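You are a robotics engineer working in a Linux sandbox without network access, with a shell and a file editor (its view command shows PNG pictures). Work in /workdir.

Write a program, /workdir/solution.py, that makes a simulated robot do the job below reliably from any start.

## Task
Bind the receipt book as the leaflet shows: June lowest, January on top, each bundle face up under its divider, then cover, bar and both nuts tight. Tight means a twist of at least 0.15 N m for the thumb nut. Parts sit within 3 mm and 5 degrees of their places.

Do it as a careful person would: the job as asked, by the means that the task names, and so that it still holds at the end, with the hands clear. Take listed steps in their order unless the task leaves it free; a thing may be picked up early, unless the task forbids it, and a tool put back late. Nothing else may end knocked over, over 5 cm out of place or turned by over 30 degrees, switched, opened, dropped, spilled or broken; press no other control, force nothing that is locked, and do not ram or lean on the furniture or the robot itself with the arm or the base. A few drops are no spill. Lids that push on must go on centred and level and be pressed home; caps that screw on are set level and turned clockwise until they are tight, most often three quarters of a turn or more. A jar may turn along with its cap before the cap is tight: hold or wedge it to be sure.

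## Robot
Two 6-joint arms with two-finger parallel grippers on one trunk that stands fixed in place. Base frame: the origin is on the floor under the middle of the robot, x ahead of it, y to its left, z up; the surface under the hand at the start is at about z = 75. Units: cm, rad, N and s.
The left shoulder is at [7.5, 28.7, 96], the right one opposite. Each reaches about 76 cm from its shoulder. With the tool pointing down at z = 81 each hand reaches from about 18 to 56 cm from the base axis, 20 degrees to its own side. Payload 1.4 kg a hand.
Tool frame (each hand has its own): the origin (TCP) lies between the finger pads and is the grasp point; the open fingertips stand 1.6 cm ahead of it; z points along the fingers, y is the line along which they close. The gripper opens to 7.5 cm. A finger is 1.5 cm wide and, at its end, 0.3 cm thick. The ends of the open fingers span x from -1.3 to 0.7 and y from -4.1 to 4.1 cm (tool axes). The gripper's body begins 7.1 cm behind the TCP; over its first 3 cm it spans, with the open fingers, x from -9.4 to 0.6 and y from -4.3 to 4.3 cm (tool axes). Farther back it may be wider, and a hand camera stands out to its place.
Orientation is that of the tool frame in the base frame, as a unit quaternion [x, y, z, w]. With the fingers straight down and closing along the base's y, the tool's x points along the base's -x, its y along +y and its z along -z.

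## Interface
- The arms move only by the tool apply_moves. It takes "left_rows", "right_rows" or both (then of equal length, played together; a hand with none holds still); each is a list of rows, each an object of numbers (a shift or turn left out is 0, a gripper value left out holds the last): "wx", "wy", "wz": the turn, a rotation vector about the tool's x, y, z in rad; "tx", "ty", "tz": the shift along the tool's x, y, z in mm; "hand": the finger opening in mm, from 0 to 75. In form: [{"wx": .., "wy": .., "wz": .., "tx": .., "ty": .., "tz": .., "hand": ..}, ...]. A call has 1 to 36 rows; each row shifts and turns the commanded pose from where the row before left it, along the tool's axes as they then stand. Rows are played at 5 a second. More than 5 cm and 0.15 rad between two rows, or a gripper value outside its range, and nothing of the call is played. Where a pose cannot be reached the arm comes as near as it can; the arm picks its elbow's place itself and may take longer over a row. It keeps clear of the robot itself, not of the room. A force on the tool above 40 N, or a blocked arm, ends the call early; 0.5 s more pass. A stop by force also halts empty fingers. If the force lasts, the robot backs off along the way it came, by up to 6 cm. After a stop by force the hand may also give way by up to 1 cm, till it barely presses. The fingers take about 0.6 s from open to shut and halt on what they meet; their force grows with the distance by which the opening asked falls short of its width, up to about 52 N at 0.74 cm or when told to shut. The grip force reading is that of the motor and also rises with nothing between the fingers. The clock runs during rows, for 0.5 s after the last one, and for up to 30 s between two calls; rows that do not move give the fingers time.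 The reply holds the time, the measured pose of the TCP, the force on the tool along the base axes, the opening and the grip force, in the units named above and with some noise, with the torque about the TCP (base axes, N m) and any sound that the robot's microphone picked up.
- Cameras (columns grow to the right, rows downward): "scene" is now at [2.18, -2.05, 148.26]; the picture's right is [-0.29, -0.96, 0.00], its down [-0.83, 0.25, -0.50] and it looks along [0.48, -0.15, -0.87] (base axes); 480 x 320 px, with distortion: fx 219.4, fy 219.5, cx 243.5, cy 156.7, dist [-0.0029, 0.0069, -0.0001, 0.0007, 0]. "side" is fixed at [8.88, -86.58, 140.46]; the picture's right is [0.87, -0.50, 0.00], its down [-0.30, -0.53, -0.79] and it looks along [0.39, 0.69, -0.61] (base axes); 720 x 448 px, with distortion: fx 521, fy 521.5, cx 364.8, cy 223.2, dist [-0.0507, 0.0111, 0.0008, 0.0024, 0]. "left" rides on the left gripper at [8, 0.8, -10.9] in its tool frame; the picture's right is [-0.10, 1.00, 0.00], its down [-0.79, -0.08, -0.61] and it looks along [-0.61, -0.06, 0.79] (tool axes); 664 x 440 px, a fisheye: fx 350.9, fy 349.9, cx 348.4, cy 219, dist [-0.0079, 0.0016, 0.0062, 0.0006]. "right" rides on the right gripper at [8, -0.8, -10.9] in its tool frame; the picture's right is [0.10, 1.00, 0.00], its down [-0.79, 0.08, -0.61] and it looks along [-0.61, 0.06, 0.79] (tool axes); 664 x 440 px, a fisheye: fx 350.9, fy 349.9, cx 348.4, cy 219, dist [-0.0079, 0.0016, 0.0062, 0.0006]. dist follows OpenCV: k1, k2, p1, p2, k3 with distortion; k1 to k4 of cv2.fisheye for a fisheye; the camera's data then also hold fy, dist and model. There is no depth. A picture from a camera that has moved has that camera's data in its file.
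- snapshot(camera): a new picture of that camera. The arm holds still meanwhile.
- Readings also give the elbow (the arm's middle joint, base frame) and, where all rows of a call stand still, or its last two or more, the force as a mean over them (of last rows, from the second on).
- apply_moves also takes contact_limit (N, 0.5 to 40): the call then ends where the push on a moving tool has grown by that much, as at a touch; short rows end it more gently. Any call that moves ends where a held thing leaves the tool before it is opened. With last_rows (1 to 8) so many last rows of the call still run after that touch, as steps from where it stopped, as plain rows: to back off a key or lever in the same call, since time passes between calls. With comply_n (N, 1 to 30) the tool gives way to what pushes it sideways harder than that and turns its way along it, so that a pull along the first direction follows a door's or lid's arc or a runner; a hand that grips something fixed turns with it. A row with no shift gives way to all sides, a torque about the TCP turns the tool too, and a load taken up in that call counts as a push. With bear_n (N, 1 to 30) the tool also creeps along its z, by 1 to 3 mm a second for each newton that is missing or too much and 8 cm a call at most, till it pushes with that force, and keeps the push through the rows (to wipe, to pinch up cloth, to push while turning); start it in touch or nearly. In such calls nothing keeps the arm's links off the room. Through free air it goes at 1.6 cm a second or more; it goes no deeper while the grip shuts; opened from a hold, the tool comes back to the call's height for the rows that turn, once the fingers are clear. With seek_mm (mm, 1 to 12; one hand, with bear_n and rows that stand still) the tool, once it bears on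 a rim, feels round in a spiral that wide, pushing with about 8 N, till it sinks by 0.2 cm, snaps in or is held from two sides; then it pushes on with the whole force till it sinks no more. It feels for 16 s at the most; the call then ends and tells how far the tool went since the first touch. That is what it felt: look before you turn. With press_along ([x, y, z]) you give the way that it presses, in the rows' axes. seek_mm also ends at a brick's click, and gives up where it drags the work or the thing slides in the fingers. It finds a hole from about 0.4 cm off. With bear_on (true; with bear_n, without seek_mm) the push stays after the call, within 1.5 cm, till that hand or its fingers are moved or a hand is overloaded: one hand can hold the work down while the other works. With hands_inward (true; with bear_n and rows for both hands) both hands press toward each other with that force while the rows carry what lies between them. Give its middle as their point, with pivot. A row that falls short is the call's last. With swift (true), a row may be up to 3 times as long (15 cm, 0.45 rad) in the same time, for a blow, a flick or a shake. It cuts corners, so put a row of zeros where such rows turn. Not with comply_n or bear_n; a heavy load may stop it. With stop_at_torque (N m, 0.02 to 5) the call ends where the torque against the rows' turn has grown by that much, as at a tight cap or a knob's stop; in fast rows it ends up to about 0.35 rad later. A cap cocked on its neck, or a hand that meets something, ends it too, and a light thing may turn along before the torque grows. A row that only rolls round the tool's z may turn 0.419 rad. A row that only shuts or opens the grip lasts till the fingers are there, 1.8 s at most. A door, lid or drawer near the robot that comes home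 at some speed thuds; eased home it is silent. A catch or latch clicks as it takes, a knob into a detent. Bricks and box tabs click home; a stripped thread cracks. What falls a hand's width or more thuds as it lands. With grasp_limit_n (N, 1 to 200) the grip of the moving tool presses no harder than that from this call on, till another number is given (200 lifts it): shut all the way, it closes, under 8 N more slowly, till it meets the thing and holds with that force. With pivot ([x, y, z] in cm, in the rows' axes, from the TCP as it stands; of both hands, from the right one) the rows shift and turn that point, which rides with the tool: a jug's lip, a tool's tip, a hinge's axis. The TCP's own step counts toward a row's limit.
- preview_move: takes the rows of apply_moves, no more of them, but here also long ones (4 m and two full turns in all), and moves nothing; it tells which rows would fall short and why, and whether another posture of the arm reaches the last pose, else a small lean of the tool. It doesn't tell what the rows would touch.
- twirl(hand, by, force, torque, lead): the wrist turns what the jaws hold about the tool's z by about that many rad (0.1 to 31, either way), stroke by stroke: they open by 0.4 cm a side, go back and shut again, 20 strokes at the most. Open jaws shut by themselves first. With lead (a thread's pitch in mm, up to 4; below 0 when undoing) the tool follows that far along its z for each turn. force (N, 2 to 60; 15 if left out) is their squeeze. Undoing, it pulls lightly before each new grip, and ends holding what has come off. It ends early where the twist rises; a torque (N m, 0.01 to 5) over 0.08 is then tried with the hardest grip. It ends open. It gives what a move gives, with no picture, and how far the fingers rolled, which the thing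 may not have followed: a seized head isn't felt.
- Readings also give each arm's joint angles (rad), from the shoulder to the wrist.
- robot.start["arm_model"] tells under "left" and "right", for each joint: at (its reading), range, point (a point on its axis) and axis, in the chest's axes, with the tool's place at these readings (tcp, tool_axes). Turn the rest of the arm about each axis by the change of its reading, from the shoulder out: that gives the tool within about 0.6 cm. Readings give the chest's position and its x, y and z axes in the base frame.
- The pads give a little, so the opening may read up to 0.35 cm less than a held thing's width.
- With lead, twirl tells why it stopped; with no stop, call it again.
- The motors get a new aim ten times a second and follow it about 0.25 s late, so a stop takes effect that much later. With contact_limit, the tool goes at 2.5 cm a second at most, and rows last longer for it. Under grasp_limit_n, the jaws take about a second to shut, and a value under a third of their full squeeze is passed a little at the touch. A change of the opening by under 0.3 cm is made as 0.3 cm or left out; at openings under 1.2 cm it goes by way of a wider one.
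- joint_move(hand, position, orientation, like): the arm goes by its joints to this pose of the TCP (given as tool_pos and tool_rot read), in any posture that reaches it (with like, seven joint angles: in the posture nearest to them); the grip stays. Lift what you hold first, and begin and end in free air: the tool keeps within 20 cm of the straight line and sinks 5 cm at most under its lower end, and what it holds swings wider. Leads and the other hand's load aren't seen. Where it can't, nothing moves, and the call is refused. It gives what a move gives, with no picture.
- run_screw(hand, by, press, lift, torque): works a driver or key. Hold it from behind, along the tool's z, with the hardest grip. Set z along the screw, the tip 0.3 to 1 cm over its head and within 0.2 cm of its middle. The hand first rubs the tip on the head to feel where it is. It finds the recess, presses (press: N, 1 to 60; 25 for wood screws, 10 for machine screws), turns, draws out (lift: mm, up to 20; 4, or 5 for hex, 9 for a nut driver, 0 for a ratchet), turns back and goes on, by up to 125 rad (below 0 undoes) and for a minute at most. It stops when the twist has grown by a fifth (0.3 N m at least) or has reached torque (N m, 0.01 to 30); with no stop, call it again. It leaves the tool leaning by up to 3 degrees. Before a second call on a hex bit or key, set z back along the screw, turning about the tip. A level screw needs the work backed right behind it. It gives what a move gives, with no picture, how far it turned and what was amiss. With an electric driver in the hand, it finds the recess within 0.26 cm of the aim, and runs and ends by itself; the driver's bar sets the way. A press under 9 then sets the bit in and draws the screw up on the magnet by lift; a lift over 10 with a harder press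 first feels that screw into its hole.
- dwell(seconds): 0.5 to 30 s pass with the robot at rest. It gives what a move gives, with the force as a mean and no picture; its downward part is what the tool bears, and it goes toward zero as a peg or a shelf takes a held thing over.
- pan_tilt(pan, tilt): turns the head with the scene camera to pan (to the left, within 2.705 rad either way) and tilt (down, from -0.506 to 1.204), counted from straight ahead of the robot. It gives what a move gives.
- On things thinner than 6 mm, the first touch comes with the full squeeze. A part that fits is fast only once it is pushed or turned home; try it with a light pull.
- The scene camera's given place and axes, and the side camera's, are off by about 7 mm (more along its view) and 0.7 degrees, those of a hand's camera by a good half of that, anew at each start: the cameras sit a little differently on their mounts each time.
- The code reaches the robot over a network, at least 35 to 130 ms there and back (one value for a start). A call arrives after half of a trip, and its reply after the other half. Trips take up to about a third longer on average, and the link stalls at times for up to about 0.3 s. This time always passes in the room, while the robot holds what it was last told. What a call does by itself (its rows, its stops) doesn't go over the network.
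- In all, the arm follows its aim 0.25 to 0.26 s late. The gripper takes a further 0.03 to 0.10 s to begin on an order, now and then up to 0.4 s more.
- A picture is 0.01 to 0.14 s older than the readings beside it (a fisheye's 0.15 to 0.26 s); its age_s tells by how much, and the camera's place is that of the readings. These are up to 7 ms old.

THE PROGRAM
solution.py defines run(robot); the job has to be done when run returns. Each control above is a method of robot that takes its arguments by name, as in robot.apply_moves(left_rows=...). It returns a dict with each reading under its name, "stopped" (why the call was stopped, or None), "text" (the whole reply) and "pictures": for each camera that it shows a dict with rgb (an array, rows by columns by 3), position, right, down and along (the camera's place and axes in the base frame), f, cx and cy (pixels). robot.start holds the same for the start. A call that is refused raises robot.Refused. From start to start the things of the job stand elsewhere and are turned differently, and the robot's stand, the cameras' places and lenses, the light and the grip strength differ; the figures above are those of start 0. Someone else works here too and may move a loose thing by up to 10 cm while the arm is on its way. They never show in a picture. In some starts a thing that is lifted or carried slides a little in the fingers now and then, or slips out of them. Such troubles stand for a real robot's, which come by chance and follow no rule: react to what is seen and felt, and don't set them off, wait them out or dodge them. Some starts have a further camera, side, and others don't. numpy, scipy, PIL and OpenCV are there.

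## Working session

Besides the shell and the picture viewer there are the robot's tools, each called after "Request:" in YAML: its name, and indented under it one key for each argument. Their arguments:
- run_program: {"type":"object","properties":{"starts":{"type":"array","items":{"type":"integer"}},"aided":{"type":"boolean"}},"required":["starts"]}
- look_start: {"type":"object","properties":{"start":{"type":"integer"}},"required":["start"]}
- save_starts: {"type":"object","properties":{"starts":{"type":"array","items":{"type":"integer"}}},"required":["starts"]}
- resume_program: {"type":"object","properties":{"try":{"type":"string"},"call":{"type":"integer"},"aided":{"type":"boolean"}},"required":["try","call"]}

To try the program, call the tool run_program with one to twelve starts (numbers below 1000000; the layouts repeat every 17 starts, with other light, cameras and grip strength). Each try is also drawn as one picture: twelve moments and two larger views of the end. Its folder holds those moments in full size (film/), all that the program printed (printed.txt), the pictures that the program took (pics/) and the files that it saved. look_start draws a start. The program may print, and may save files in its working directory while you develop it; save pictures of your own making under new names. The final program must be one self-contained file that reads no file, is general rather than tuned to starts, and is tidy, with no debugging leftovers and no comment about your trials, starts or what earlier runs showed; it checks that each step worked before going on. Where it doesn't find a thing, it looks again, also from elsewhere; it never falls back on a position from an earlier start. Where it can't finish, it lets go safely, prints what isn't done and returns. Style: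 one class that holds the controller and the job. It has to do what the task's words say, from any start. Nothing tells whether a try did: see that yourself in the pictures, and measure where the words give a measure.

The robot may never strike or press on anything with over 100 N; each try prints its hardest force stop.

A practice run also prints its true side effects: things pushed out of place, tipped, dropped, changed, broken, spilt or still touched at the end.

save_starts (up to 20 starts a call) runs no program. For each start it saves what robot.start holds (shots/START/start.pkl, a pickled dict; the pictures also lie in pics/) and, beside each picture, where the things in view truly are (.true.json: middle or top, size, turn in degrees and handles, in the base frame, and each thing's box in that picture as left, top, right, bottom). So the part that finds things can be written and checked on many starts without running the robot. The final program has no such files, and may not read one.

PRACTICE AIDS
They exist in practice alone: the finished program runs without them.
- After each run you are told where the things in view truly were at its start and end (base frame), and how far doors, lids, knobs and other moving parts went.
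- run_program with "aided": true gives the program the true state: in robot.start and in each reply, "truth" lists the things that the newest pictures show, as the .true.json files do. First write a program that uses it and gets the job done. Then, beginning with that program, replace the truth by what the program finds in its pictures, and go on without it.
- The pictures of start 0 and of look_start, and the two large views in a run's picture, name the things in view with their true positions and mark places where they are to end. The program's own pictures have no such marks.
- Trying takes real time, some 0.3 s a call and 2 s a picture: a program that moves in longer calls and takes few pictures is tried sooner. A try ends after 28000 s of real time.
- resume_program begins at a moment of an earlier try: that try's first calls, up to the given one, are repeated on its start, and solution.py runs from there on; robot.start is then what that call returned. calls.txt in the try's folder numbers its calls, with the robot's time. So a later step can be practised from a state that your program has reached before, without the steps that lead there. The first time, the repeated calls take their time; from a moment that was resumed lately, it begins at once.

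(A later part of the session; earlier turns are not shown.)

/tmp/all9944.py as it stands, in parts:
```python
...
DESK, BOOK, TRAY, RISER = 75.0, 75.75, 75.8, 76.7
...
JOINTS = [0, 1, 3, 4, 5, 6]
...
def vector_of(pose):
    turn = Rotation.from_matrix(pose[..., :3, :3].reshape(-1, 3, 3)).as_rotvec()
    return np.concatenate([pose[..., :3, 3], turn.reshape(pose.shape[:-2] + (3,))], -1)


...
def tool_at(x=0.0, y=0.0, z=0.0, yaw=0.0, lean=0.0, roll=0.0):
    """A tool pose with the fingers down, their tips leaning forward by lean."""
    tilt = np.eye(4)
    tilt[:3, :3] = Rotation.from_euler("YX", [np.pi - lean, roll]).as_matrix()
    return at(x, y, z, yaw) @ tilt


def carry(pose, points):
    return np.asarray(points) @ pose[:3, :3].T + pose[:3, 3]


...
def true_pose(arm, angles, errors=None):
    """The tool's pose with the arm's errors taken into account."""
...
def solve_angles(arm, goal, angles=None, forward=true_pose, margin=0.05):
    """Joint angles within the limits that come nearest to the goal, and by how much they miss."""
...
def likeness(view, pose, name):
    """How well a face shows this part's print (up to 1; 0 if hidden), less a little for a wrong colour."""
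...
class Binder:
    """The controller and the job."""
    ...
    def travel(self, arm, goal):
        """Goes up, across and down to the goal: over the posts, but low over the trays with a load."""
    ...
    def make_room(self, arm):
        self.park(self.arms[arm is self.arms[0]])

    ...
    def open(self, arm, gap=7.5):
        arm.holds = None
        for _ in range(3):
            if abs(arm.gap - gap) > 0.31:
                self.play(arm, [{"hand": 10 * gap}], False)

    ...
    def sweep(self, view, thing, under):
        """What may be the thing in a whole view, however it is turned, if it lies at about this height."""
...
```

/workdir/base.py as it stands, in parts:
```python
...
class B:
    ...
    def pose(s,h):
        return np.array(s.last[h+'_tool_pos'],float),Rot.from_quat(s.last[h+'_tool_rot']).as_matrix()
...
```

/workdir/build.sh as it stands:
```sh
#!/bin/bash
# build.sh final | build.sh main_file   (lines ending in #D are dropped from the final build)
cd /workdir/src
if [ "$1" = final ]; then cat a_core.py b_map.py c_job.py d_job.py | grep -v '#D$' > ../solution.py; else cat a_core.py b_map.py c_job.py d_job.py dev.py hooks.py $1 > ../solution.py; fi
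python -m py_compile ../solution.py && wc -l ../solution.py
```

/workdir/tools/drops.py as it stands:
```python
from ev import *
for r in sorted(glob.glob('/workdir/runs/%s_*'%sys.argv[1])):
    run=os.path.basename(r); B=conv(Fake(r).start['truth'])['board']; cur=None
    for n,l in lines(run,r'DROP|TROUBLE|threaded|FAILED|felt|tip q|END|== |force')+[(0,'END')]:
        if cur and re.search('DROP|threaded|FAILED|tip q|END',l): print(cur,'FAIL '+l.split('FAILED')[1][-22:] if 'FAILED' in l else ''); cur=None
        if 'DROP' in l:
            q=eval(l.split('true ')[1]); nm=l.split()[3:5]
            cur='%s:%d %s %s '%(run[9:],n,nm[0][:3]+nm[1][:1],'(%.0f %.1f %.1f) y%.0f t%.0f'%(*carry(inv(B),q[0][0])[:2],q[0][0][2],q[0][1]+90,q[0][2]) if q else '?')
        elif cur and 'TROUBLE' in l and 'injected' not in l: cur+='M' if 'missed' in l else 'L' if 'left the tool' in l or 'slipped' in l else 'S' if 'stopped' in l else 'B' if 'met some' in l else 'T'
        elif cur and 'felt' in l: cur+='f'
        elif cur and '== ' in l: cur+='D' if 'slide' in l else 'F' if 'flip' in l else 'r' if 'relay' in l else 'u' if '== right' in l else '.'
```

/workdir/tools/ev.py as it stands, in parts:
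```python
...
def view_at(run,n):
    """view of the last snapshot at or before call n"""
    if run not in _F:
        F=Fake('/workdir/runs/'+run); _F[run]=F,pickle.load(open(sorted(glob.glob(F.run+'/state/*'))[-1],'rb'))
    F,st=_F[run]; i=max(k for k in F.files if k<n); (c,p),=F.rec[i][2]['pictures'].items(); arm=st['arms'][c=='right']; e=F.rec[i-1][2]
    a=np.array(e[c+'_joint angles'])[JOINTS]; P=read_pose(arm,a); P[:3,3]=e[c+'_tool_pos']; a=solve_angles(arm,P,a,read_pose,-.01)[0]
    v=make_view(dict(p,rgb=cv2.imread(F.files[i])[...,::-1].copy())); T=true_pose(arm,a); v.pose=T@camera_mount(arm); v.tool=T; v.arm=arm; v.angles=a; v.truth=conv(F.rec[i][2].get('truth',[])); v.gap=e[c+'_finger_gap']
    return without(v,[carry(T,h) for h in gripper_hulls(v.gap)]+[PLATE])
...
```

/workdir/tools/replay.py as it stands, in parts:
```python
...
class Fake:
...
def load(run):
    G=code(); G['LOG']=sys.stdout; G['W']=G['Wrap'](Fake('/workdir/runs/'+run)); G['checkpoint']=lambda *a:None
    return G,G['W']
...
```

```bash
cd /workdir/tools; python drops.py 024; grep -h FAILED ../runs/024_*/log.txt; for s in 0; do grep -nE 'DROP|TROUBLE|==|searched|inspect|slid|shut|threaded|held' ../runs/024_start$s/log.txt | head -40 | cut -c1-190; done
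```

```text
0:74 Junb (-7 11.6 78.0) y-1 t0 rf. 
0:162 Jund (2 -15.8 77.0) y0 t0 . 
0:729 Jand (-10 -16.8 76.8) y0 t0 . 
0:797 cov1 (0 -5.9 75.6) y0 t8 Dr. 
103:142 Mayb (3 10.6 77.1) y-1 t0 . 
103:237 Aprb (-4 6.9 76.8) y1 t30 DrDr.D. 
103:354 Aprd (1 -12.0 77.0) y1 t0 rfLDDDDDDDrMrMDrrBrBrBrBrB FAIL ld not be put in place
103:650 Marb (-5 25.0 77.7) y0 t12 . 
103:995 cov1 (1 -9.4 76.2) y0 t20 r. 
105:74 Junb (-3 5.2 75.9) y0 t10 Dr. 
105:480 Febb (-11 9.4 76.5) y0 t21 rr. 
105:789 farn (-13 7.7 76.2) y6 t90 uLr. 
107:106 Jund (1 -10.9 77.0) y0 t0 . 
107:230 Mayd (-10 -8.4 76.3) y1 t18 r. 
107:322 Aprb (-5 11.2 77.9) y0 t7 r.L.L.LD. 
107:486 Aprd (1 -11.4 77.0) y0 t0 rfLD. FAIL l bundle was not found
11:163 Mayb (4 12.8 77.1) y0 t0 . 
11:217 Mayd (-11 -11.3 76.8) y0 t0 . 
11:274 Aprb (-2 5.9 75.9) y0 t8 DrM. 
11:405 Marb (4 23.3 78.0) y0 t0 r. 
11:522 Febb (-7 7.6 76.0) y0 t11 rDrM. 
11:709 Jand (-7 -11.9 76.8) y0 t0 . 
11:782 cov1 (1 -8.4 76.1) y1 t17 DrM. 
11:883 bar1 (-4 -12.9 76.9) y2 t0 DDDDrD. 
11:1101 farn (-15 -0.2 75.8) y220 t180 .uu. 
110:117 Jund (3 -17.9 76.9) y0 t2 . 
110:239 Mayd (-11 -11.6 76.8) y0 t0 . 
110:351 Aprd (0 -7.8 76.1) y1 t20 DD.. 
110:646 Jand (-7 -12.0 76.8) y-1 t0 . 
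110:861 farn (-8 38.9 76.6) y-6 t0 uu. 
13:483 Febb (-9 9.5 76.5) y-1 t22 r. 
13:684 Jand (-7 -11.5 76.8) y1 t0 . 
13:757 cov1 (1 -8.6 76.1) y0 t18 D. 
16:73 Junb (-5 6.5 75.9) y2 t10 rD. 
16:395 Mard (-12 -27.4 76.6) y0 t15 Dr. 
16:612 Janb (2 12.4 77.1) y2 t0 . 
16:764 bar9 (-6 -18.0 76.0) y0 t0  FAIL he bar is out of reach
2:186 Mayd (-11 -11.6 76.8) y0 t0 . 
2:312 Aprd (0 -5.9 75.5) y1 t8 DrDrD.Drr. 
2:547 Mard (-3 -7.3 76.1) y0 t20 DD. 
2:779 Jand (-7 -8.6 76.0) y0 t18 rLr. 
2:906 cov1 (1 -7.2 75.7) y4 t9 DrrM. 
2:1050 farn (-10 37.7 76.6) y0 t0 . 
43:73 Junb (-6 10.8 78.0) y0 t0 .f 
43:778 cov1 (1 -11.8 76.9) y1 t0 . 
46:174 Mayb (-3 17.5 78.0) y5 t0 . 
46:238 Mayd (-11 -11.4 76.8) y0 t0 . 
46:357 Aprd (0 -5.8 75.5) y0 t8 DrDrDrDrDrDrDrDrTDrDrDrDrrLr.Lrf. 
46:981 Febd (3 -11.9 76.8) y-1 t0 . 
46:1043 Janb (-3 17.7 77.1) y4 t0 . 
58:157 Mayb (3 8.6 76.5) y-1 t21 DDDDrrrrTrrrrrrrrTrrrrrrrrTrrrrrrrrTrrrrrrrrTrrrrrrrrTrrrrrrrrTrrrrrrrrT FAIL ld not be put in place
58:810 Aprb (-4 10.5 77.7) y-2 t4 . 
[715 1462] FAILED January bundle the January bundle was not found
[634 1049] FAILED April divider the April divider could not be put in place
[696 1142] FAILED April divider the April bundle was not found
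[885 1513] FAILED March bundle the April bundle was not found
[883 1386] FAILED bar the bar is out of reach
[769 1046] FAILED bar the bar is out of reach
[647 1101] FAILED February bundle the February bundle could not be put in place
[750 1773] FAILED May bundle the May bundle could not be put in place
6:[56 70] == June bundle right lean 16 
8:[63 103]    inspect True 0.5,1.6,0.0mm 0.1,-0.1,-0.1deg
9:[70 112]    shut 5.73 14.4
10:[74 116] DROP June bundle 7 hand [-2.46  3.69 11.81] true [([44.3, -0.4, 78.0], -91.0, 0)]
11:[74 116] TROUBLE injected
12:[79 120]    searched June bundle 579.0,88.1,772.9mm 1.6,-0.2,-3.2deg
13:[79 120] == June bundle left lean 24 relay
14:[83 143]    inspect True -2.2,-1.4,3.1mm -1.6,0.2,-0.3deg
17:[98 161]    shut 5.73 14.1
18:[102 165]    held 1.0,0.1,-3.9mm -0.6,0.2,-0.3deg gap 5.73 q 0.93 w 0.79
19:[109 173] == June bundle right lean 16 
21:[119 185]    inspect True -2.1,0.6,0.0mm 0.0,0.0,0.3deg
22:[126 194]    shut 5.77 15.1
23:[130 199]    held 1.8,0.6,3.0mm -0.0,-0.3,-0.1deg gap 5.77 q 0.89 w 0.57
26:[140 208]    held 1.6,0.5,3.3mm 0.2,-0.4,-0.1deg gap 5.77 q 0.73 w 0.42
27:[140 208]    threaded -1.56 posts q 0.58 0.2,-0.8,-0.7mm 0.0,0.0,-0.6deg
29:[148 218] == June divider right lean 12 
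30:[151 222]    inspect True 0.8,-0.0,0.1mm 0.1,-0.0,0.1deg
31:[158 230]    shut 5.77 11.0
32:[162 234] DROP June divider 4 hand [  1.65 -11.5   11.44] true [([53.5, -27.8, 77.0], -90.0, 0)]
33:[162 234] TROUBLE injected
34:[167 238]    searched June divider 562.3,-281.7,768.6mm -0.8,-0.4,-0.7deg
35:[167 238] == June divider right lean 12 
37:[173 256]    inspect True 0.2,0.5,0.4mm 0.8,0.4,-0.0deg
38:[180 264]    shut 5.73 14.1
39:[184 269]    held -1.8,1.2,-5.0mm -0.8,0.2,0.3deg gap 5.73 q 0.90 w 0.64
42:[202 285]    held -1.9,1.2,-4.5mm -1.0,-0.5,0.3deg gap 5.73 q 0.78 w 0.42
43:[202 285]    threaded -1.44 posts q 0.78 -0.4,-0.1,-0.0mm -0.0,-0.0,-0.1deg
45:[209 294] == May bundle left lean 32 relay
46:[213 303]    inspect True 0.8,0.3,-1.6mm -0.1,-0.0,-0.1deg
47:[220 312]    shut 5.77 12.2
49:[224 316]    held 2.1,0.3,1.8mm -0.9,-0.4,0.4deg gap 5.77 q 0.93 w 0.83
50:[231 324] == May bundle right lean 16 
51:[235 331]    inspect True -3.2,3.3,0.0mm 0.0,0.0,0.0deg
52:[242 340]    shut 5.77 15.2
53:[246 345]    held 1.3,0.6,2.6mm 0.2,-0.2,0.1deg gap 5.77 q 0.85 w 0.64
58:[258 360]    held 1.6,0.7,2.7mm -0.3,1.4,0.1deg gap 5.77 q 0.94 w 0.83
61:[268 369]    held 1.5,0.7,2.8mm -0.3,1.4,0.1deg gap 5.77 q 0.81 w 0.50
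62:[268 369]    threaded -1.60 posts q 0.67 -0.7,0.2,-0.3mm -0.0,-0.0,-0.1deg
64:[276 378] == May divider right lean 12 
```

```bash
cd /workdir/tools; cat replay.py | head -60; cat > z1.py <<'E'
from ev import *
run='024_start0'
v=view_at(run,79)
st=pickle.load(open(sorted(glob.glob('/workdir/runs/%s/state/*'%run))[0],'rb'))
b=Binder.__new__(Binder); vars(b).update(st)
t=b.things['June bundle']
print({n:t.pose[:3,3] for n,t in b.things.items() if 'bundle' in n})
for under in (DESK+.3,RISER,RISER+1.2):
    for f in b.sweep(v,t,under):
        print(under,f.pose[:3,3],f.quality,f.worst,f.seen,[(n,round(likeness(v,f.pose,n),2)) for n in ('June bundle','January bundle')])
cv2.imwrite('/workdir/v/a.png',v.rgb[...,::-1])
E
python z1.py
```

```text
"""replay a run's replies offline: G,W = load(run)"""
import sys,os,pickle,glob,cv2,numpy as np
def code():
    G={'__name__':'sol'}
    t=''.join(open('/workdir/src/%s.py'%f).read() for f in('a_core','b_map','c_job','d_job','dev','hooks')); p='/tmp/all%d.py'%os.getpid(); open(p,'w').write(t); exec(compile(t,p,'exec'),G)
    return G
class Fake:
    class Refused(Exception): pass
    def __init__(s,run):
        s.run=run; s.start,s.rec=pickle.load(open(run+'/rec.pkl','rb')); s.i=0
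        fs=sorted(glob.glob(run+'/pics/*.png'),key=lambda f:int(os.path.basename(f).split('_')[0]))
        idx=[i for i,r in enumerate(s.rec) if r[0]=='snapshot']; s.files=dict(zip(idx,fs[-len(idx):]))
        for c,p in s.start.get('pictures',{}).items():
            im=cv2.imread(run+'/pics/000_%s.png'%c)
            if im is not None: p['rgb']=im[...,::-1].copy()
    def __getattr__(s,k):
        def call(**kw):
            while s.rec[s.i][0]!=k:
                if k!='snapshot':
                    if k=='preview_move': return {'stopped':None,'text':'every row is in reach','every row is in reach':''}
                    return s.lastmove
                s.i+=1
            d=dict(s.rec[s.i][2]); s.i+=1; d.setdefault('text','')
            d['pictures']={c:dict(p,rgb=cv2.imread(s.files[s.i-1])[...,::-1].copy()) for c,p in d['pictures'].items()}
            if k=='apply_moves': s.lastmove=d
            return d
        return call
def load(run):
    G=code(); G['LOG']=sys.stdout; G['W']=G['Wrap'](Fake('/workdir/runs/'+run)); G['checkpoint']=lambda *a:None
    return G,G['W']
def draw(v,fits,sc=1):
    im=v.rgb.copy(); im[v.clear==0]=im[v.clear==0]//4*3+np.uint8([0,0,50]); im=cv2.resize(im,None,fx=sc,fy=sc,interpolation=cv2.INTER_CUBIC)
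    for f in fits:
        if f is None: continue
        for p,m,s in zip(f.pixels,f.matched,f.vis):
            if s: cv2.circle(im,tuple(np.int32((p+.5)*sc*8-4)),7,(0,255,0) if m else (255,0,0),-1,cv2.LINE_AA,3)
        cv2.putText(im,'%.2f'%f.quality,tuple(np.int32(f.pixels.mean(0)*sc-[15,0])),0,0.45,(0,90,255),2)
    return np.ascontiguousarray(im[...,::-1])
def sheet(ims,nc,f):
    ims=list(ims)+[ims[0]*0]*(-len(ims)%nc); cv2.imwrite('/workdir/v/'+f,np.vstack([np.hstack(ims[i:i+nc]) for i in range(0,len(ims),nc)]))
{'February bundle': array([40.87,  1.18, 77.57]), 'May bundle': array([57.26,  0.24, 77.61]), 'January bundle': array([57.71,  8.63, 77.61]), 'June bundle': array([41.3 ,  9.56, 77.6 ]), 'March bundle': array([58.14, 16.99, 77.61]), 'April bundle': array([41.69, 17.88, 77.64])}
75.3 [58.15  9.21 76.95] 0.9061461794019934 0.7857142857142857 0.8958333333333334 [('June bundle', np.float64(0.68)), ('January bundle', np.float64(0.65))]
75.3 [58.19  9.26 76.9 ] 0.9061461794019934 0.7857142857142857 0.8958333333333334 [('June bundle', np.float64(0.66)), ('January bundle', np.float64(0.63))]
76.7 [57.77  8.8  77.4 ] 0.9585097375105842 0.8148148148148148 0.8787202380952381 [('June bundle', np.float64(0.79)), ('January bundle', np.float64(0.79))]
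77.9 [46.28 -0.8  78.74] 0.9354426334292106 0.8333333333333334 0.7760416666666666 [('June bundle', np.float64(0.83)), ('January bundle', np.float64(0.49))]
77.9 [57.3   8.3  77.92] 0.9274626023144228 0.8571428571428571 0.8787202380952381 [('June bundle', np.float64(0.78)), ('January bundle', np.float64(0.79))]
```

View /workdir/v/a.png

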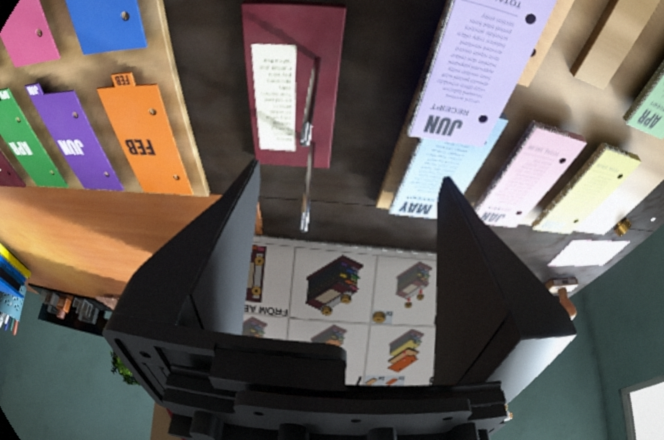

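```bash
cd /workdir/tools; show(){ awk -v a=$2 -v b=$3 '{n=substr($1,2)+0} n>=a && n<=b' ../runs/024_start$1/log.txt | grep -E 'DROP|TROUBLE|==|searched|inspect|slid|shut|threaded|held|felt|FAILED' | cut -c1-170; }; echo 43; show 43 470 560; echo 107; show 107 315 700 | head -70
```

```text
43
[478 722]    shut 0.0 0.1
[478 722] TROUBLE the fingers missed the February bundle
[483 728]    searched February bundle 244.0,12.0,762.2mm 0.7,0.6,-11.5deg
[483 728] == February bundle left lean 8 
[490 752]    inspect True 1.3,1.2,-3.2mm -0.6,-0.7,0.1deg
[490 752] == February bundle right lean 5 relay
[494 763]    inspect True 0.1,1.6,2.2mm 0.0,0.0,-0.1deg
[509 780]    shut 0.0 0.1
[509 780] TROUBLE the fingers missed the February bundle
[516 794]    searched February bundle 243.7,14.2,760.3mm -2.2,0.7,-11.5deg
[519 809]    inspect True 2.5,-0.9,-1.3mm 2.3,-0.5,0.1deg
[519 809] == February bundle right lean 5 relay
[523 820]    inspect True -1.0,1.4,1.7mm 0.0,0.0,-0.2deg
[538 836]    shut 0.0 0.1
[538 836] TROUBLE the fingers missed the February bundle
[545 850]    searched February bundle 243.4,14.0,760.1mm -1.8,0.2,-11.5deg
[545 850] == February bundle right lean 5 relay
[549 876]    inspect True 2.1,0.6,1.0mm 1.8,0.0,-0.1deg
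[556 887]    shut 0.0 25.5
[556 887] TROUBLE the fingers missed the February bundle
107
[318 446]    shut 5.75 14.8
[322 451] DROP April bundle 10 hand [-1.75  3.6  11.54] true [([41.0, -5.8, 77.9], -90.0, 7)]
[322 451] TROUBLE injected
[327 455]    searched April bundle 394.6,-55.0,786.2mm 0.3,7.9,0.7deg
[327 455] == April bundle right lean 12 relay
[330 470]    inspect True 0.6,1.9,-2.1mm -0.8,-1.0,-0.8deg
[337 479]    shut 5.75 15.0
[341 483]    held 1.6,0.1,1.5mm 0.7,-0.4,-0.0deg gap 5.75 q 0.91 w 0.79
[348 491] == April bundle right lean 12 
[354 498]    inspect True -1.1,0.4,0.0mm 0.0,0.0,0.1deg
[361 507]    shut 5.75 14.9
[362 508]   ! apply_moves stopped in row 5 (right hand): the held thing left the tool; the commanded pose is now the measured one [('stopped in row 5 (right hand)', 'the 
[362 508] TROUBLE the right hand was stopped: stopped in row 5 (right hand): the held thing left the tool; the commanded pose is now the measured one
[369 519]    searched April bundle 314.4,38.3,776.2mm -1.7,-0.0,0.7deg
[369 519] == April bundle right lean 12 
[376 542]    inspect True 0.3,2.7,-0.1mm 1.7,-0.0,-0.2deg
[383 550]    shut 5.75 14.7
[385 552]   ! apply_moves stopped in row 1 (right hand): the held thing left the tool; the commanded pose is now the measured one [('stopped in row 1 (right hand)', 'the 
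[385 552] TROUBLE the right hand was stopped: stopped in row 1 (right hand): the held thing left the tool; the commanded pose is now the measured one
[392 563]    searched April bundle 313.3,34.7,775.5mm -1.3,0.0,0.6deg
[392 563] == April bundle right lean 12 
[399 584]    inspect True 0.5,2.6,0.6mm 1.3,-0.1,-0.1deg
[406 593]    shut 5.77 11.1
[408 597]   ! apply_moves stopped in row 7 (right hand): the held thing left the tool; the commanded pose is now the measured one [('stopped in row 7 (right hand)', 'the 
[408 597] TROUBLE the right hand was stopped: stopped in row 7 (right hand): the held thing left the tool; the commanded pose is now the measured one
[413 600]    searched April bundle 343.7,2.2,778.5mm -27.9,0.1,0.2deg
[417 622]    inspect True -1.0,-2.3,0.3mm 0.0,0.2,-0.0deg
[417 622] == slide April bundle left 3 from [-10.05  16.54   2.19] [ 0.1  0.  -1. ] [-0.1 -3.2  0. ]
[426 632]    slid [-0.18 -0.51 -0.34] [-0.5  4.   2.1]
[434 644]    inspect True 1.4,-11.0,2.5mm 27.8,-0.8,2.1deg
[434 644] == April bundle right lean 12 
[440 650]    inspect True -0.2,0.2,0.7mm 0.0,0.0,0.1deg
[447 659]    shut 5.75 14.5
[451 664]    held -0.3,0.2,-5.1mm -0.0,-0.2,0.1deg gap 5.73 q 0.91 w 0.64
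[465 677]    held -0.4,0.2,-4.8mm 0.1,-0.3,0.1deg gap 5.73 q 0.77 w 0.33
[465 677]    threaded -1.43 posts q 0.75 -0.3,-0.7,-0.6mm 0.0,0.0,-0.1deg
[472 685] == April divider right lean 12 
[475 689]    inspect True 0.8,0.1,-0.2mm 0.0,0.0,-0.1deg
[482 698]    shut 5.75 13.7
[486 703] DROP April divider 9 hand [ 0.3  -3.57 11.55] true [([46.9, -28.4, 77.0], -90.0, 0)]
[486 703] TROUBLE injected
[492 707]    searched April divider 461.6,-279.2,769.7mm -0.1,0.0,0.3deg
[492 707] == April divider right lean 12 relay
[495 724]    inspect True -0.3,-0.4,1.3mm 0.1,-0.0,-0.1deg
[502 735]    felt 0.3,-0.2,1.2mm 0.3,168.0,-0.3deg [-1.3 -1.2  4.9]
[512 747]    shut 5.73 13.5
[514 752]   ! apply_moves stopped in row 8 (right hand): the held thing left the tool; the commanded pose is now the measured one [('stopped in row 8 (right hand)', 'the 
[514 752] TROUBLE the right hand was stopped: stopped in row 8 (right hand): the held thing left the tool; the commanded pose is now the measured one
[519 756]    searched April divider 471.4,-184.2,788.8mm -1.7,-0.4,0.5deg
[522 773]    inspect True -0.8,0.1,1.5mm 1.7,0.4,-0.1deg
[522 773] == slide April divider right 11 from [ 2.46 -2.06  3.27] [-0.2   0.   -0.98] [-19.98   1.43  -3.83]
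[532 796]    slid [-23.24   0.57  -0.07] [-0.1  0.   1. ]
[533 799] == April divider right lean 12 
[696 1142] FAILED April divider the April bundle was not found
[696 1142] == March bundle left lean 20 relay
[700 1153]    inspect True -0.3,0.4,-0.1mm -0.1,0.0,-0.2deg
```

```bash
cd /workdir/tools; awk '{n=substr($1,2)+0} n>=425 && n<=512' ../runs/024_start43/log.txt | cut -c1-260; cat > z2.py <<'E'
from ev import *
run=sys.argv[1]; a,b=int(sys.argv[2]),int(sys.argv[3])
F=Fake('/workdir/runs/'+run); st=pickle.load(open(sorted(glob.glob(F.run+'/state/*'))[-1],'rb'))
for i in range(a,b):
    k,kw,e=F.rec[i]
    if k=='snapshot':
        print(i+1,'snap',[(q['name'][:14],q['centre'],q['yaw'],q['tilt']) for q in e.get('truth',[]) if len(sys.argv)>4 and sys.argv[4] in q['name']]); continue
    c='left' if 'left_rows' in kw else 'right'; arm=st['arms'][c=='right']
    q=np.array(e[c+'_joint angles'])[JOINTS]; T=true_pose(arm,q)
    print(i+1,c,len(kw[c+'_rows']),'read',e[c+'_tool_pos'],'tip',carry(T,[0,0,1.5]),'z',T[:3,2],'F',e[c+'_force'],e[c+'_finger_gap'],e['stopped'])
E
python z2.py 024_start43 492 512 'orange rec'
```

```text
[441 644]    searched February bundle 338.8,40.0,765.7mm 9.4,-0.2,-0.3deg
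[445 666]    inspect True 1.7,1.1,-2.6mm -1.2,-0.1,0.3deg
[445 666] == slide February bundle right 11 from [-7.06  6.17  0.59] [ 0.1  -0.3  -0.95] [-10.39  -4.29  -0.44]
[455 690]    slid [-9.98 -3.2  -0.3 ] [0.7 2.8 5.1]
[456 692] == February bundle right lean 5 relay
[457 697]   ! apply_moves None [('right hand out of reach, approached as far as the arm can', "row 22 (row 22: the arm would meet the robot's body; short by 0.3 cm and 0.017 rad)")]
[461 703]   ! apply_moves None [('right hand out of reach, approached as far as the arm can', "row 17 (row 17: the arm would meet the robot's body; short by 0.5 cm and 0.017 rad)")]
[463 704]    inspect True 5.0,4.6,-0.5mm -8.2,-0.5,-11.5deg
[464 705]   ! apply_moves None [('right hand out of reach, approached as far as the arm can', "row 2 (row 2: the arm would meet the robot's body; short by 0.3 cm and 0.0 rad)")]
[465 706]   ! apply_moves None [('right hand out of reach, approached as far as the arm can', "row 2 (row 2: the arm would meet the robot's body; short by 0.4 cm and 0.0 rad)")]
[466 707]   ! apply_moves None [('right hand out of reach, approached as far as the arm can', "row 1 (row 1: the arm would meet the robot's body; short by 0.4 cm and 0.017 rad)")]
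[467 708]   ! apply_moves None [('right hand out of reach, approached as far as the arm can', "row 1 (row 1: the arm would meet the robot's body; short by 0.3 cm and 0.017 rad)")]
[468 709]   ! apply_moves None [('right hand out of reach, approached as far as the arm can', "row 1 (row 1: the arm would meet the robot's body; short by 0.4 cm and 0.017 rad)")]
[469 710]   ! apply_moves None [('right hand out of reach, approached as far as the arm can', "row 1 (row 1: the arm would meet the robot's body; short by 0.4 cm and 0.017 rad)")]
[470 710]   ! apply_moves None [('right hand out of reach, approached as far as the arm can', "row 1 (row 1: the arm would meet the robot's body; short by 0.3 cm and 0.017 rad)")]
[471 711]   ! apply_moves None [('right hand out of reach, approached as far as the arm can', "row 1 (row 1: the arm would meet the robot's body; short by 0.3 cm and 0.017 rad)")]
[472 712]   ! apply_moves None [('right hand out of reach, approached as far as the arm can', "row 1 (row 1: the arm would meet the robot's body; short by 0.4 cm and 0.017 rad)")]
[473 713]   ! apply_moves None [('right hand out of reach, approached as far as the arm can', "row 1 (row 1: the arm would meet the robot's body; short by 0.3 cm and 0.017 rad)")]
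[474 714]   ! apply_moves None [('right hand out of reach, approached as far as the arm can', "row 1 (row 1: the arm would meet the robot's body; short by 0.4 cm and 0.017 rad)")]
[475 715]   ! apply_moves None [('right hand out of reach, approached as far as the arm can', "row 1 (row 1: the arm would meet the robot's body; short by 0.4 cm and 0.017 rad)")]
[476 716]   ! apply_moves None [('right hand out of reach, approached as far as the arm can', "row 1 (row 1: the arm would meet the robot's body; short by 0.4 cm and 0.017 rad)")]
[477 716]   ! apply_moves None [('right hand out of reach, approached as far as the arm can', "row 1 (row 1: the arm would meet the robot's body; short by 0.4 cm and 0.017 rad)")]
[478 722]    shut 0.0 0.1
[478 722] TROUBLE the fingers missed the February bundle
[483 728]    searched February bundle 244.0,12.0,762.2mm 0.7,0.6,-11.5deg
[483 728] == February bundle left lean 8 
[487 748]    book left top q 0.87 w 0.71 posts q 0.93 w 0.90 top-in-book -0.5,-0.3,44.6mm 0.0,0.2,0.3deg | 411.1,-20.0,757.8mm -0.0,-0.0,0.4deg
[490 752]    inspect True 1.3,1.2,-3.2mm -0.6,-0.7,0.1deg
[490 752] == February bundle right lean 5 relay
[492 762]   ! apply_moves None [('right hand out of reach, approached as far as the arm can', "row 30 (row 30: the arm would meet the robot's body; short by 1.0 cm and 0.0 rad)")]
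[494 763]    inspect True 0.1,1.6,2.2mm 0.0,0.0,-0.1deg
[495 764]   ! apply_moves None [('right hand out of reach, approached as far as the arm can', "row 1 (row 1: the arm would meet the robot's body; short by 0.8 cm and 0.0 rad)")]
[496 765]   ! apply_moves None [('right hand out of reach, approached as far as the arm can', "row 1 (row 1: the arm would meet the robot's body; short by 0.3 cm and 0.0 rad)")]
[497 766]   ! apply_moves None [('right hand out of reach, approached as far as the arm can', "row 1 (row 1: the arm would meet the robot's body; short by 0.4 cm and 0.0 rad)")]
[498 766]   ! apply_moves None [('right hand out of reach, approached as far as the arm can', "row 1 (row 1: the arm would meet the robot's body; short by 0.4 cm and 0.0 rad)")]
[499 767]   ! apply_moves None [('right hand out of reach, approached as far as the arm can', "row 1 (row 1: the arm would meet the robot's body; short by 0.4 cm and 0.0 rad)")]
[500 768]   ! apply_moves None [('right hand out of reach, approached as far as the arm can', "row 1 (row 1: the arm would meet the robot's body; short by 0.4 cm and 0.0 rad)")]
[501 769]   ! apply_moves None [('right hand out of reach, approached as far as the arm can', "row 1 (row 1: the arm would meet the robot's body; short by 0.4 cm and 0.0 rad)")]
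[502 770]   ! apply_moves None [('right hand out of reach, approached as far as the arm can', "row 1 (row 1: the arm would meet the robot's body; short by 0.4 cm and 0.0 rad)")]
[503 770]   ! apply_moves None [('right hand out of reach, approached as far as the arm can', "row 1 (row 1: the arm would meet the robot's body; short by 0.4 cm and 0.0 rad)")]
[504 771]   ! apply_moves None [('right hand out of reach, approached as far as the arm can', "row 1 (row 1: the arm would meet the robot's body; short by 0.4 cm and 0.0 rad)")]
[505 772]   ! apply_moves None [('right hand out of reach, approached as far as the arm can', "row 1 (row 1: the arm would meet the robot's body; short by 0.3 cm and 0.0 rad)")]
[506 773]   ! apply_moves None [('right hand out of reach, approached as far as the arm can', "row 1 (row 1: the arm would meet the robot's body; short by 0.4 cm and 0.0 rad)")]
[507 773]   ! apply_moves None [('right hand out of reach, approached as far as the arm can', "row 1 (row 1: the arm would meet the robot's body; short by 0.4 cm and 0.0 rad)")]
[508 774]   ! apply_moves None [('right hand out of reach, approached as far as the arm can', "row 1 (row 1: the arm would meet the robot's body; short by 0.3 cm and 0.0 rad)")]
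[509 780]    shut 0.0 0.1
[509 780] TROUBLE the fingers missed the February bundle
493 right 1 read [23.01, 1.94, 83.16] tip [23.51  1.56 81.23] z [ 0.09 -0.01 -1.  ] F [0.0, -0.2, 0.6] 7.47 None
494 snap [('orange receipt', [24.4, 1.4, 75.4], -101.0, 0)]
495 right 3 read [23.0, 1.94, 83.15] tip [23.51  1.56 81.23] z [ 0.09 -0.01 -1.  ] F [0.1, -0.2, 0.1] 7.47 None
496 right 7 read [23.02, 1.94, 83.1] tip [23.56  1.49 81.17] z [ 0.09 -0.01 -1.  ] F [0.3, -0.5, 0.9] 7.47 None
497 right 8 read [23.01, 1.93, 83.1] tip [23.56  1.49 81.17] z [ 0.09 -0.01 -1.  ] F [-0.8, 0.6, 0.4] 7.47 None
498 right 8 read [23.01, 1.93, 83.1] tip [23.56  1.49 81.17] z [ 0.09 -0.01 -1.  ] F [0.9, -0.5, 0.2] 7.47 None
499 right 9 read [23.01, 1.93, 83.1] tip [23.56  1.49 81.17] z [ 0.09 -0.01 -1.  ] F [-0.1, 1.1, 0.1] 7.47 None
500 right 7 read [22.99, 1.91, 83.09] tip [23.56  1.49 81.17] z [ 0.09 -0.01 -1.  ] F [-0.7, -0.2, 0.1] 7.47 None
501 right 8 read [22.99, 1.91, 83.09] tip [23.56  1.49 81.17] z [ 0.09 -0.01 -1.  ] F [-0.3, 0.0, -0.2] 7.47 None
502 right 8 read [22.99, 1.91, 83.09] tip [23.56  1.49 81.17] z [ 0.09 -0.01 -1.  ] F [-0.2, -0.6, -0.1] 7.47 None
503 right 9 read [22.99, 1.9, 83.09] tip [23.56  1.49 81.17] z [ 0.09 -0.01 -1.  ] F [1.0, 0.2, 0.5] 7.47 None
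504 right 7 read [22.98, 1.9, 83.08] tip [23.56  1.49 81.17] z [ 0.09 -0.01 -1.  ] F [0.2, 0.2, 0.2] 7.47 None
505 right 8 read [22.98, 1.9, 83.08] tip [23.56  1.49 81.17] z [ 0.09 -0.01 -1.  ] F [0.5, -0.1, -0.2] 7.47 None
506 right 8 read [22.98, 1.9, 83.08] tip [23.56  1.49 81.17] z [ 0.09 -0.01 -1.  ] F [-0.5, -0.4, 0.7] 7.47 None
507 right 9 read [22.98, 1.9, 83.08] tip [23.49  1.52 81.16] z [ 0.09 -0.01 -1.  ] F [0.0, 0.0, 0.5] 7.47 None
508 right 13 read [22.98, 1.9, 83.08] tip [23.49  1.52 81.16] z [ 0.09 -0.01 -1.  ] F [-0.1, -1.0, 0.5] 7.47 None
509 right 2 read [22.98, 1.84, 82.88] tip [23.53  1.44 80.97] z [ 0.09 -0.02 -1.  ] F [-0.6, 0.6, -0.4] 0.0 None
510 right 1 read [22.98, 1.84, 82.88] tip [23.53  1.44 80.97] z [ 0.09 -0.02 -1.  ] F [-0.5, 0.9, -0.4] 0.0 None
511 right 1 read [23.0, 1.85, 82.87] tip [23.53  1.45 80.97] z [ 0.09 -0.02 -1.  ] F [0.1, 0.5, -0.6] 7.45 None
512 right 6 read [23.22, 1.72, 87.52] tip [23.65  1.37 85.54] z [ 0.09 -0.02 -1.  ] F [0.5, 0.9, 0.1] 7.45 None
```

```bash
cd /workdir/tools; show(){ awk -v a=$2 -v b=$3 '{n=substr($1,2)+0} n>=a && n<=b' ../runs/024_start$1/log.txt | grep -E 'DROP|TROUBLE|==|searched|inspect|slid|shut|threaded|held |felt|FAILED' | grep -v '! apply' | cut -c1-150; }; echo 103; show 103 350 640; echo 58; show 58 150 290
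```

```text
103
[350 496]    shut 5.76 11.5
[354 502] DROP April divider 9 hand [ 0.11 -3.52 11.3 ] true [([52.1, -29.0, 77.0], -89.0, 0)]
[354 502] TROUBLE injected
[359 505]    searched April divider 521.7,-297.3,770.0mm 0.0,-0.2,-0.0deg
[359 505] == April divider right lean 12 relay
[362 521]    inspect True -0.5,0.5,1.1mm -0.0,0.2,-0.1deg
[369 532]    felt 0.2,-0.4,-0.0mm 0.0,167.8,-0.2deg [-1.2  0.6  3. ]
[378 543]    shut 5.68 13.2
[380 550] TROUBLE the right hand was stopped: stopped in row 16 (right hand): the held thing left the tool; the commanded pose is now the measured one
[389 572]    searched April divider 490.6,-93.8,760.3mm 18.7,-0.9,-0.6deg
[392 585]    inspect True -0.6,0.9,1.5mm -0.1,-0.0,-0.3deg
[392 585] == slide April divider right 11 from [-1.52  8.34  0.41] [ 0.1  0.  -1. ] [-15.9   -5.82  -1.  ]
[402 607]    slid [-16.18  -4.99  -1.21] [0.6 3.1 3. ]
[410 614]    inspect False 0.0,-0.0,-0.0mm 0.0,0.0,0.0deg
[413 616]    searched April divider 477.4,-95.5,760.6mm 18.7,-0.4,-2.1deg
[416 634]    inspect True -1.6,0.9,0.5mm -0.2,-0.1,0.2deg
[416 634] == slide April divider right 11 from [-2.93  8.22  0.34] [ 0.1  0.  -1. ] [-14.48  -5.73  -0.93]
[425 654]    slid [-14.61  -4.83  -1.14] [1.4 2.4 1.5]
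[433 662]    inspect False 0.0,0.0,0.0mm -0.0,0.0,-0.0deg
[436 664]    searched April divider 464.9,-95.2,759.2mm 18.4,-0.7,-2.0deg
[439 681]    inspect True -2.2,0.5,2.2mm 0.2,0.1,0.0deg
[439 681] == slide April divider right 11 from [-4.24  8.17  0.35] [ 0.1  0.  -1. ] [-13.17  -5.69  -0.95]
[448 701]    slid [-13.35  -4.98  -1.15] [0.8 1.7 1.4]
[456 708]    inspect False -0.0,0.0,0.0mm 0.0,0.0,-0.0deg
[459 711]    searched April divider 454.6,-95.8,759.4mm 18.4,-0.7,-2.1deg
[462 727]    inspect True -2.0,1.1,1.8mm -0.3,-0.1,0.3deg
[462 727] == slide April divider right 11 from [-5.25  8.19  0.36] [ 0.1  0.  -1. ] [-12.16  -5.7   -0.95]
[471 747]    slid [-12.26  -4.71  -1.16] [0.3 3.2 1.9]
[479 755]    inspect False 0.0,0.0,0.0mm 0.0,-0.0,-0.0deg
[482 757]    searched April divider 443.4,-96.3,759.2mm 18.0,-0.7,-2.0deg
[485 774]    inspect True -1.5,0.5,2.3mm 0.0,-0.1,0.2deg
[485 774] == slide April divider right 11 from [-6.32  8.08  0.36] [ 0.1  0.  -1. ] [-11.09  -5.61  -0.95]
[494 794]    slid [-11.35  -4.86  -1.17] [1.1 1.8 2.1]
[502 801]    inspect False 0.0,0.0,0.0mm -0.0,0.0,0.0deg
[505 803]    searched April divider 432.0,-97.5,758.9mm 17.6,-0.7,-2.0deg
[508 820]    inspect True -2.0,0.9,1.9mm -0.4,-0.0,0.2deg
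[508 820] == slide April divider right 11 from [-7.52  8.03  0.31] [ 0.1  0.  -1. ] [-9.9  -5.56 -0.9 ]
[517 840]    slid [-10.18  -4.92  -1.1 ] [-0.4  2.3  1.1]
[525 846]    inspect False -0.0,-0.0,-0.0mm 0.0,0.0,-0.0deg
[528 849]    searched April divider 421.8,-98.1,758.8mm 16.9,-0.7,-1.9deg
[531 865]    inspect True -1.0,0.8,2.0mm 0.3,0.0,0.2deg
[531 865] == slide April divider right 11 from [-8.44  7.96  0.3 ] [ 0.1  0.  -1. ] [-8.98 -5.51 -0.89]
[540 884]    slid [-9.15 -4.58 -1.12] [-0.2  3.2  2.2]
[548 891]    inspect False 0.0,0.0,0.0mm -0.0,-0.0,0.0deg
[551 893]    searched April divider 412.0,-98.4,759.9mm 16.8,-0.6,-2.0deg
[554 911]    inspect True -0.5,0.9,0.6mm -0.0,-0.1,0.1deg
[554 911] == April divider right lean 16 relay
[557 914]    inspect True 0.3,0.3,0.1mm -0.1,-0.3,-0.0deg
[564 926]    shut 0.0 11.8
[564 926] TROUBLE the fingers missed the April divider
[570 934]    searched April divider 412.5,-91.1,759.7mm 19.7,-0.7,-0.8deg
[573 950]    inspect True -0.4,0.5,2.7mm 0.3,-0.0,-0.1deg
[573 950] == April divider right lean 12 relay
[576 954]    inspect True -0.2,0.7,-0.6mm -0.4,0.2,0.1deg
[583 966]    shut 0.0 42.8
[583 966] TROUBLE the fingers missed the April divider
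[589 974]    searched April divider 421.9,-70.7,766.4mm 21.4,0.8,-10.1deg
[592 990]    inspect True 0.1,-0.2,-0.6mm 0.5,0.0,-0.1deg
[592 990] == slide April divider right 3 from [-8.29 10.68  0.78] [ 0.1  0.  -1. ] [0.08 3.2  0.  ]
[601 1006]    slid [-0.    0.51  0.15] [-0.8 -5.   5.8]
[602 1007] == April divider right lean 0 relay
[606 1012]    inspect True 1.1,-5.2,0.8mm -0.2,0.3,-0.3deg
[606 1012] == April divider right lean -5 relay
[609 1014]    inspect True -0.7,-0.3,0.4mm 0.0,0.2,0.0deg
[611 1018] TROUBLE the right hand met something
[612 1020] == April divider right lean -5 relay
[615 1022]    inspect True -0.2,0.3,-0.5mm 0.1,-0.3,0.0deg
[616 1024] TROUBLE the right hand met something
[617 1026] == April divider right lean 0 relay
[620 1029]    inspect True 1.5,0.6,-0.4mm -0.2,-0.1,0.2deg
[622 1032] TROUBLE the right hand met something
[623 1034] == April divider right lean 4 relay
[626 1037]    inspect True -0.1,0.0,-0.2mm -0.0,-0.1,0.1deg
[627 1039] TROUBLE the right hand met something
[628 1041] == April divider right lean 4 relay
[631 1044]    inspect True -0.1,-0.1,0.1mm 0.1,-0.0,-0.1deg
[633 1047] TROUBLE the right hand met something
[634 1049] FAILED April divider the April divider could not be put in place
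[635 1050] == March bundle left lean 12 relay
[639 1058]    inspect True -0.2,1.1,0.1mm -0.1,-0.0,-0.3deg
58
[153 213]    shut 5.74 17.4
[157 217] DROP May bundle 4 hand [ 0.14  1.48 11.96] true [([39.3, 6.6, 76.5], -91.0, 21)]
[157 217] TROUBLE injected
[163 226]    searched May bundle 394.7,64.1,770.6mm 20.3,0.2,-1.0deg
[167 246]    inspect True 1.2,-1.4,-1.6mm -0.2,-0.5,0.0deg
[167 246] == slide May bundle left 11 from [3.34 8.27 1.09] [ 0.1  0.  -1. ] [-20.8   -5.8   -0.96]
[177 270]    slid [-20.67  -5.01  -1.53] [-0.5  2.2  2.2]
[185 278]    inspect False -0.0,0.0,0.0mm 0.0,0.0,0.0deg
[192 300]    searched May bundle 344.7,50.4,768.6mm 9.7,1.2,-10.4deg
[196 319]    inspect True 2.9,0.8,-4.1mm -1.7,-0.6,-0.1deg
[196 319] == slide May bundle left 11 from [-1.49  7.11  0.69] [-0.19 -0.3  -0.94] [-15.98  -4.97  -0.56]
[205 341]    slid [-15.88  -3.53  -0.93] [1.4 2.8 3.6]
[213 349]    inspect False 0.0,-0.0,0.0mm -0.0,-0.0,-0.0deg
[219 367]    searched May bundle 342.7,51.5,766.8mm 8.1,1.2,-10.7deg
[222 383]    inspect True 2.3,-0.3,-2.1mm -0.3,-0.4,-0.0deg
[222 383] == slide May bundle left 11 from [-1.77  7.08  0.7 ] [-0.19 -0.3  -0.94] [-15.69  -4.95  -0.56]
[231 405]    slid [-15.53  -3.59  -0.91] [0.8 4.4 4.9]
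[239 413]    inspect False 0.0,-0.0,0.0mm -0.0,-0.0,-0.0deg
[246 435]    searched May bundle 335.6,48.5,768.5mm 9.1,1.0,-11.9deg
[250 455]    inspect True 3.0,1.1,-4.2mm -2.0,-0.2,-0.1deg
[250 455] == slide May bundle left 11 from [-2.37  6.93  0.68] [-0.19 -0.3  -0.94] [-15.09  -4.84  -0.54]
[259 476]    slid [-14.99  -2.99  -0.89] [1.9 5.4 8.4]
[267 484]    inspect False 0.0,0.0,-0.0mm -0.0,-0.0,-0.0deg
[270 486]    searched May bundle 328.9,49.4,765.8mm 12.5,1.1,-13.6deg
[270 486] == May bundle right lean 5 relay
[274 510]    inspect True 2.7,-1.0,-2.0mm -5.1,-1.7,-0.0deg
[278 520]    inspect True 0.0,0.8,0.6mm -0.5,0.8,0.0deg
[278 520] == May bundle right lean 10 relay
[282 531]    inspect True 0.1,-0.6,-0.9mm -0.2,-0.8,0.1deg
[286 542]    inspect True -0.2,0.4,1.1mm 0.3,0.9,-0.1deg
[286 542] == May bundle right lean 10 relay
[290 552]    inspect True 0.1,-0.5,-1.2mm -0.2,-1.0,0.2deg
```

```bash
cd /workdir
cat > src/m_body.py <<'E'
def main(W):
    rng = np.random.default_rng(int(1000 * sum(W.start['left_force'] + W.start['right_tool_pos']) ** 2) % 100000)
    s = Binder(W); out = []
    for arm in s.arms:
        s.make_room(arm); s.travel(arm, tool_at(34, 12 * arm.sign, 88))
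        for k in range(220):
            p = (rng.uniform(17, 30), arm.sign * (rng.uniform(-16, 12) if k % 4 else rng.uniform(12, 45)), rng.choice([76.8, 78, rng.uniform(78, 92)]),
                 rng.choice([0, rng.uniform(-.3, .3), rng.uniform(-1.3, 1.3)]), rng.uniform(-.3, .55), rng.choice([0, rng.uniform(-.35, .35)]))
            goal = tool_at(*p); q, miss = solve_angles(arm, goal, None, read_pose, .05)
            if miss > .02: continue
            v = vector_of(inv(arm.command) @ goal) * [10, 10, 10, 1, 1, 1]
            d = W.r.preview_move(**{arm.side + '_rows': [dict(zip(("tx", "ty", "tz", "wx", "wy", "wz"), v.tolist()))]})
            out.append((arm.side, p, q, d['text']))
    pickle.dump((s.arms, out), open('body.pkl', 'wb'))
E
./build.sh m_body.py; cd tools; show(){ awk -v a=$2 -v b=$3 '{n=substr($1,2)+0} n>=a && n<=b' ../runs/024_start$1/log.txt | grep -E 'DROP|TROUBLE|==|searched|inspect|slid|shut|threaded|held |felt|FAILED' | grep -v '! apply' | cut -c1-150; }; echo 46; show 46 355 420; echo 13; show 13 825 890; echo 11; show 11 880 1060
```

```text
1680 ../solution.py
46
[357 526] DROP April divider 11 hand [-0.36 -0.05 11.19] true [([46.3, -12.8, 75.5], -90.0, 8)]
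[357 526] TROUBLE injected
[368 560]    searched April divider 473.9,-137.4,755.4mm 8.4,-0.3,-1.1deg
[371 575]    inspect True -0.9,0.2,1.1mm -0.1,0.4,-0.2deg
[371 575] == slide April divider right 11 from [ 0.79 -5.88 -0.14] [ 0.1  0.  -1. ] [-18.2    4.12  -0.44]
[381 598]    slid [-17.66   1.9   -0.4 ] [ 0.3 -4.   4.5]
[382 600] == April divider left lean 12 relay
[389 611]    inspect False 0.0,0.0,0.0mm -0.0,-0.0,-0.0deg
[394 620]    searched April divider 452.1,-138.6,766.8mm 6.7,2.8,-1.6deg
[397 637]    inspect True 8.0,-0.2,-3.2mm -6.6,-2.9,0.0deg
[397 637] == slide April divider right 11 from [-0.51 -6.02  0.53] [-0.2   0.   -0.98] [-16.9    4.21  -1.12]
[407 659]    slid [-16.57   2.94  -1.03] [-0.3 -2.9  3.5]
[408 661] == April divider left lean 8 relay
[415 673]    inspect False 0.0,0.0,0.0mm 0.0,0.0,0.0deg
[420 681]    searched April divider 442.2,-136.9,770.6mm 6.5,3.4,-1.5deg
13
[831 1274]    slid [-1.94  0.09 -0.15] [ 4.6 -2.8  1.8]
[839 1281]    inspect False 0.0,0.0,0.0mm -0.0,0.0,-0.0deg
[848 1313]    searched bar 562.8,-528.1,774.3mm 32.1,30.0,89.2deg
[851 1328]    inspect True -1.4,0.0,6.2mm 10.1,-0.3,-0.0deg
[851 1328] == slide bar right 3 from [ 10.01 -50.85   2.12] [ 0.39  0.   -0.92] [-3.2  -0.01  0.  ]
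[860 1344]    slid [-4.45  0.65 -1.95] [ 0.9 -0.2 -0.3]
[868 1350]    inspect False 0.0,-0.0,0.0mm 0.0,-0.0,-0.0deg
[871 1353]    searched bar 520.8,-528.1,824.1mm 37.4,35.3,88.1deg
[877 1370]    inspect False -0.0,-0.0,0.0mm 0.0,-0.0,-0.0deg
[880 1372]    searched bar 563.9,-707.2,835.7mm 26.5,9.7,47.9deg
[883 1386]    inspect True 2.2,-0.5,0.5mm 4.5,0.2,0.3deg
[883 1386] FAILED bar the bar is out of reach
11
[883 1391] DROP bar 11 hand [-2.74 -6.28 11.6 ] true [([37.0, -24.9, 76.9], -88.0, 0)]
[883 1391] TROUBLE injected
[888 1395]    searched bar 476.1,-26.0,744.0mm -54.6,-3.9,-8.7deg
[894 1413]    inspect False 0.0,0.0,-0.0mm 0.0,0.0,0.0deg
[897 1416]    searched bar 533.8,24.0,755.8mm 37.3,34.4,87.9deg
[901 1436]    inspect True -0.9,0.0,-1.0mm 3.4,-0.3,0.0deg
[901 1436] == slide bar left 3 from [12.62 14.82 -0.25] [ 0.39  0.   -0.92] [-3.2   0.04  0.  ]
[910 1452]    slid [-1.35 -0.09  0.46] [ 3.7 -1.5  3.5]
[915 1457]    inspect True -1.3,-1.8,6.7mm 0.7,0.0,-0.0deg
[915 1457] == slide bar left 3 from [11.91 14.6   0.5 ] [ 0.39  0.   -0.92] [-3.2   0.03  0.  ]
[924 1472]    slid [-2.14  0.11 -0.25] [ 3.3 -1.6  2.3]
[932 1480]    inspect False 0.0,-0.0,0.0mm -0.0,0.0,-0.0deg
[935 1482]    searched bar 529.4,23.5,757.8mm 41.6,37.9,86.8deg
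[938 1495]    inspect True 0.4,-0.0,-0.5mm 1.2,-0.0,0.0deg
[938 1495] == slide bar left 3 from [12.21 14.89 -0.01] [ 0.39  0.   -0.92] [-3.2   0.04  0.  ]
[947 1510]    slid [-1.51  0.02  0.18] [ 1.5 -0.8  3.2]
[955 1518]    inspect False 0.0,0.0,-0.0mm -0.0,0.0,-0.0deg
[958 1520]    searched bar 528.3,23.2,757.8mm 40.7,40.0,82.3deg
[961 1534]    inspect True 0.5,2.6,-0.3mm 0.3,0.2,0.0deg
[961 1534] == slide bar left 3 from [11.95 14.87  0.21] [ 0.39  0.   -0.92] [-3.2   0.05  0.  ]
[970 1549]    slid [-1.68 -0.01  0.  ] [2.3 0.  1.8]
[978 1557]    inspect False 0.0,0.0,0.0mm -0.0,-0.0,-0.0deg
[988 1593]    searched bar 468.5,-228.6,828.7mm 36.8,39.6,78.6deg
[994 1611]    inspect False -0.0,0.0,0.0mm -0.0,-0.0,0.0deg
[1000 1628]    searched bar 438.1,-52.5,778.6mm -51.0,4.9,8.3deg
[1000 1628] == bar right lean 24 relay
[1003 1643]    inspect True 16.6,12.9,4.2mm -20.9,2.3,-8.8deg
[1006 1646]    inspect True -8.7,1.2,2.7mm -14.5,-0.1,-2.8deg
[1006 1646] == slide bar right 11 from [3.75 8.76 1.13] [-0.2   0.   -0.98] [-21.33  -6.1   -1.49]
[1016 1671]    slid [-20.72  -5.16  -1.59] [-0.5  3.4  2.1]
[1024 1680]    inspect False 0.0,0.0,-0.0mm 0.0,0.0,0.0deg
[1036 1724]    searched bar 360.5,-247.6,777.7mm 1.0,3.3,-1.5deg
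[1036 1724] == bar right lean 12 
[1042 1741]    inspect True 5.4,-6.3,-6.3mm -1.0,-3.3,2.2deg
[1050 1753]    shut 1.75 16.0
[1054 1758]    held 1.5,0.8,1.7mm -0.3,-0.6,0.0deg gap 1.75 q 0.92 w 0.75
```

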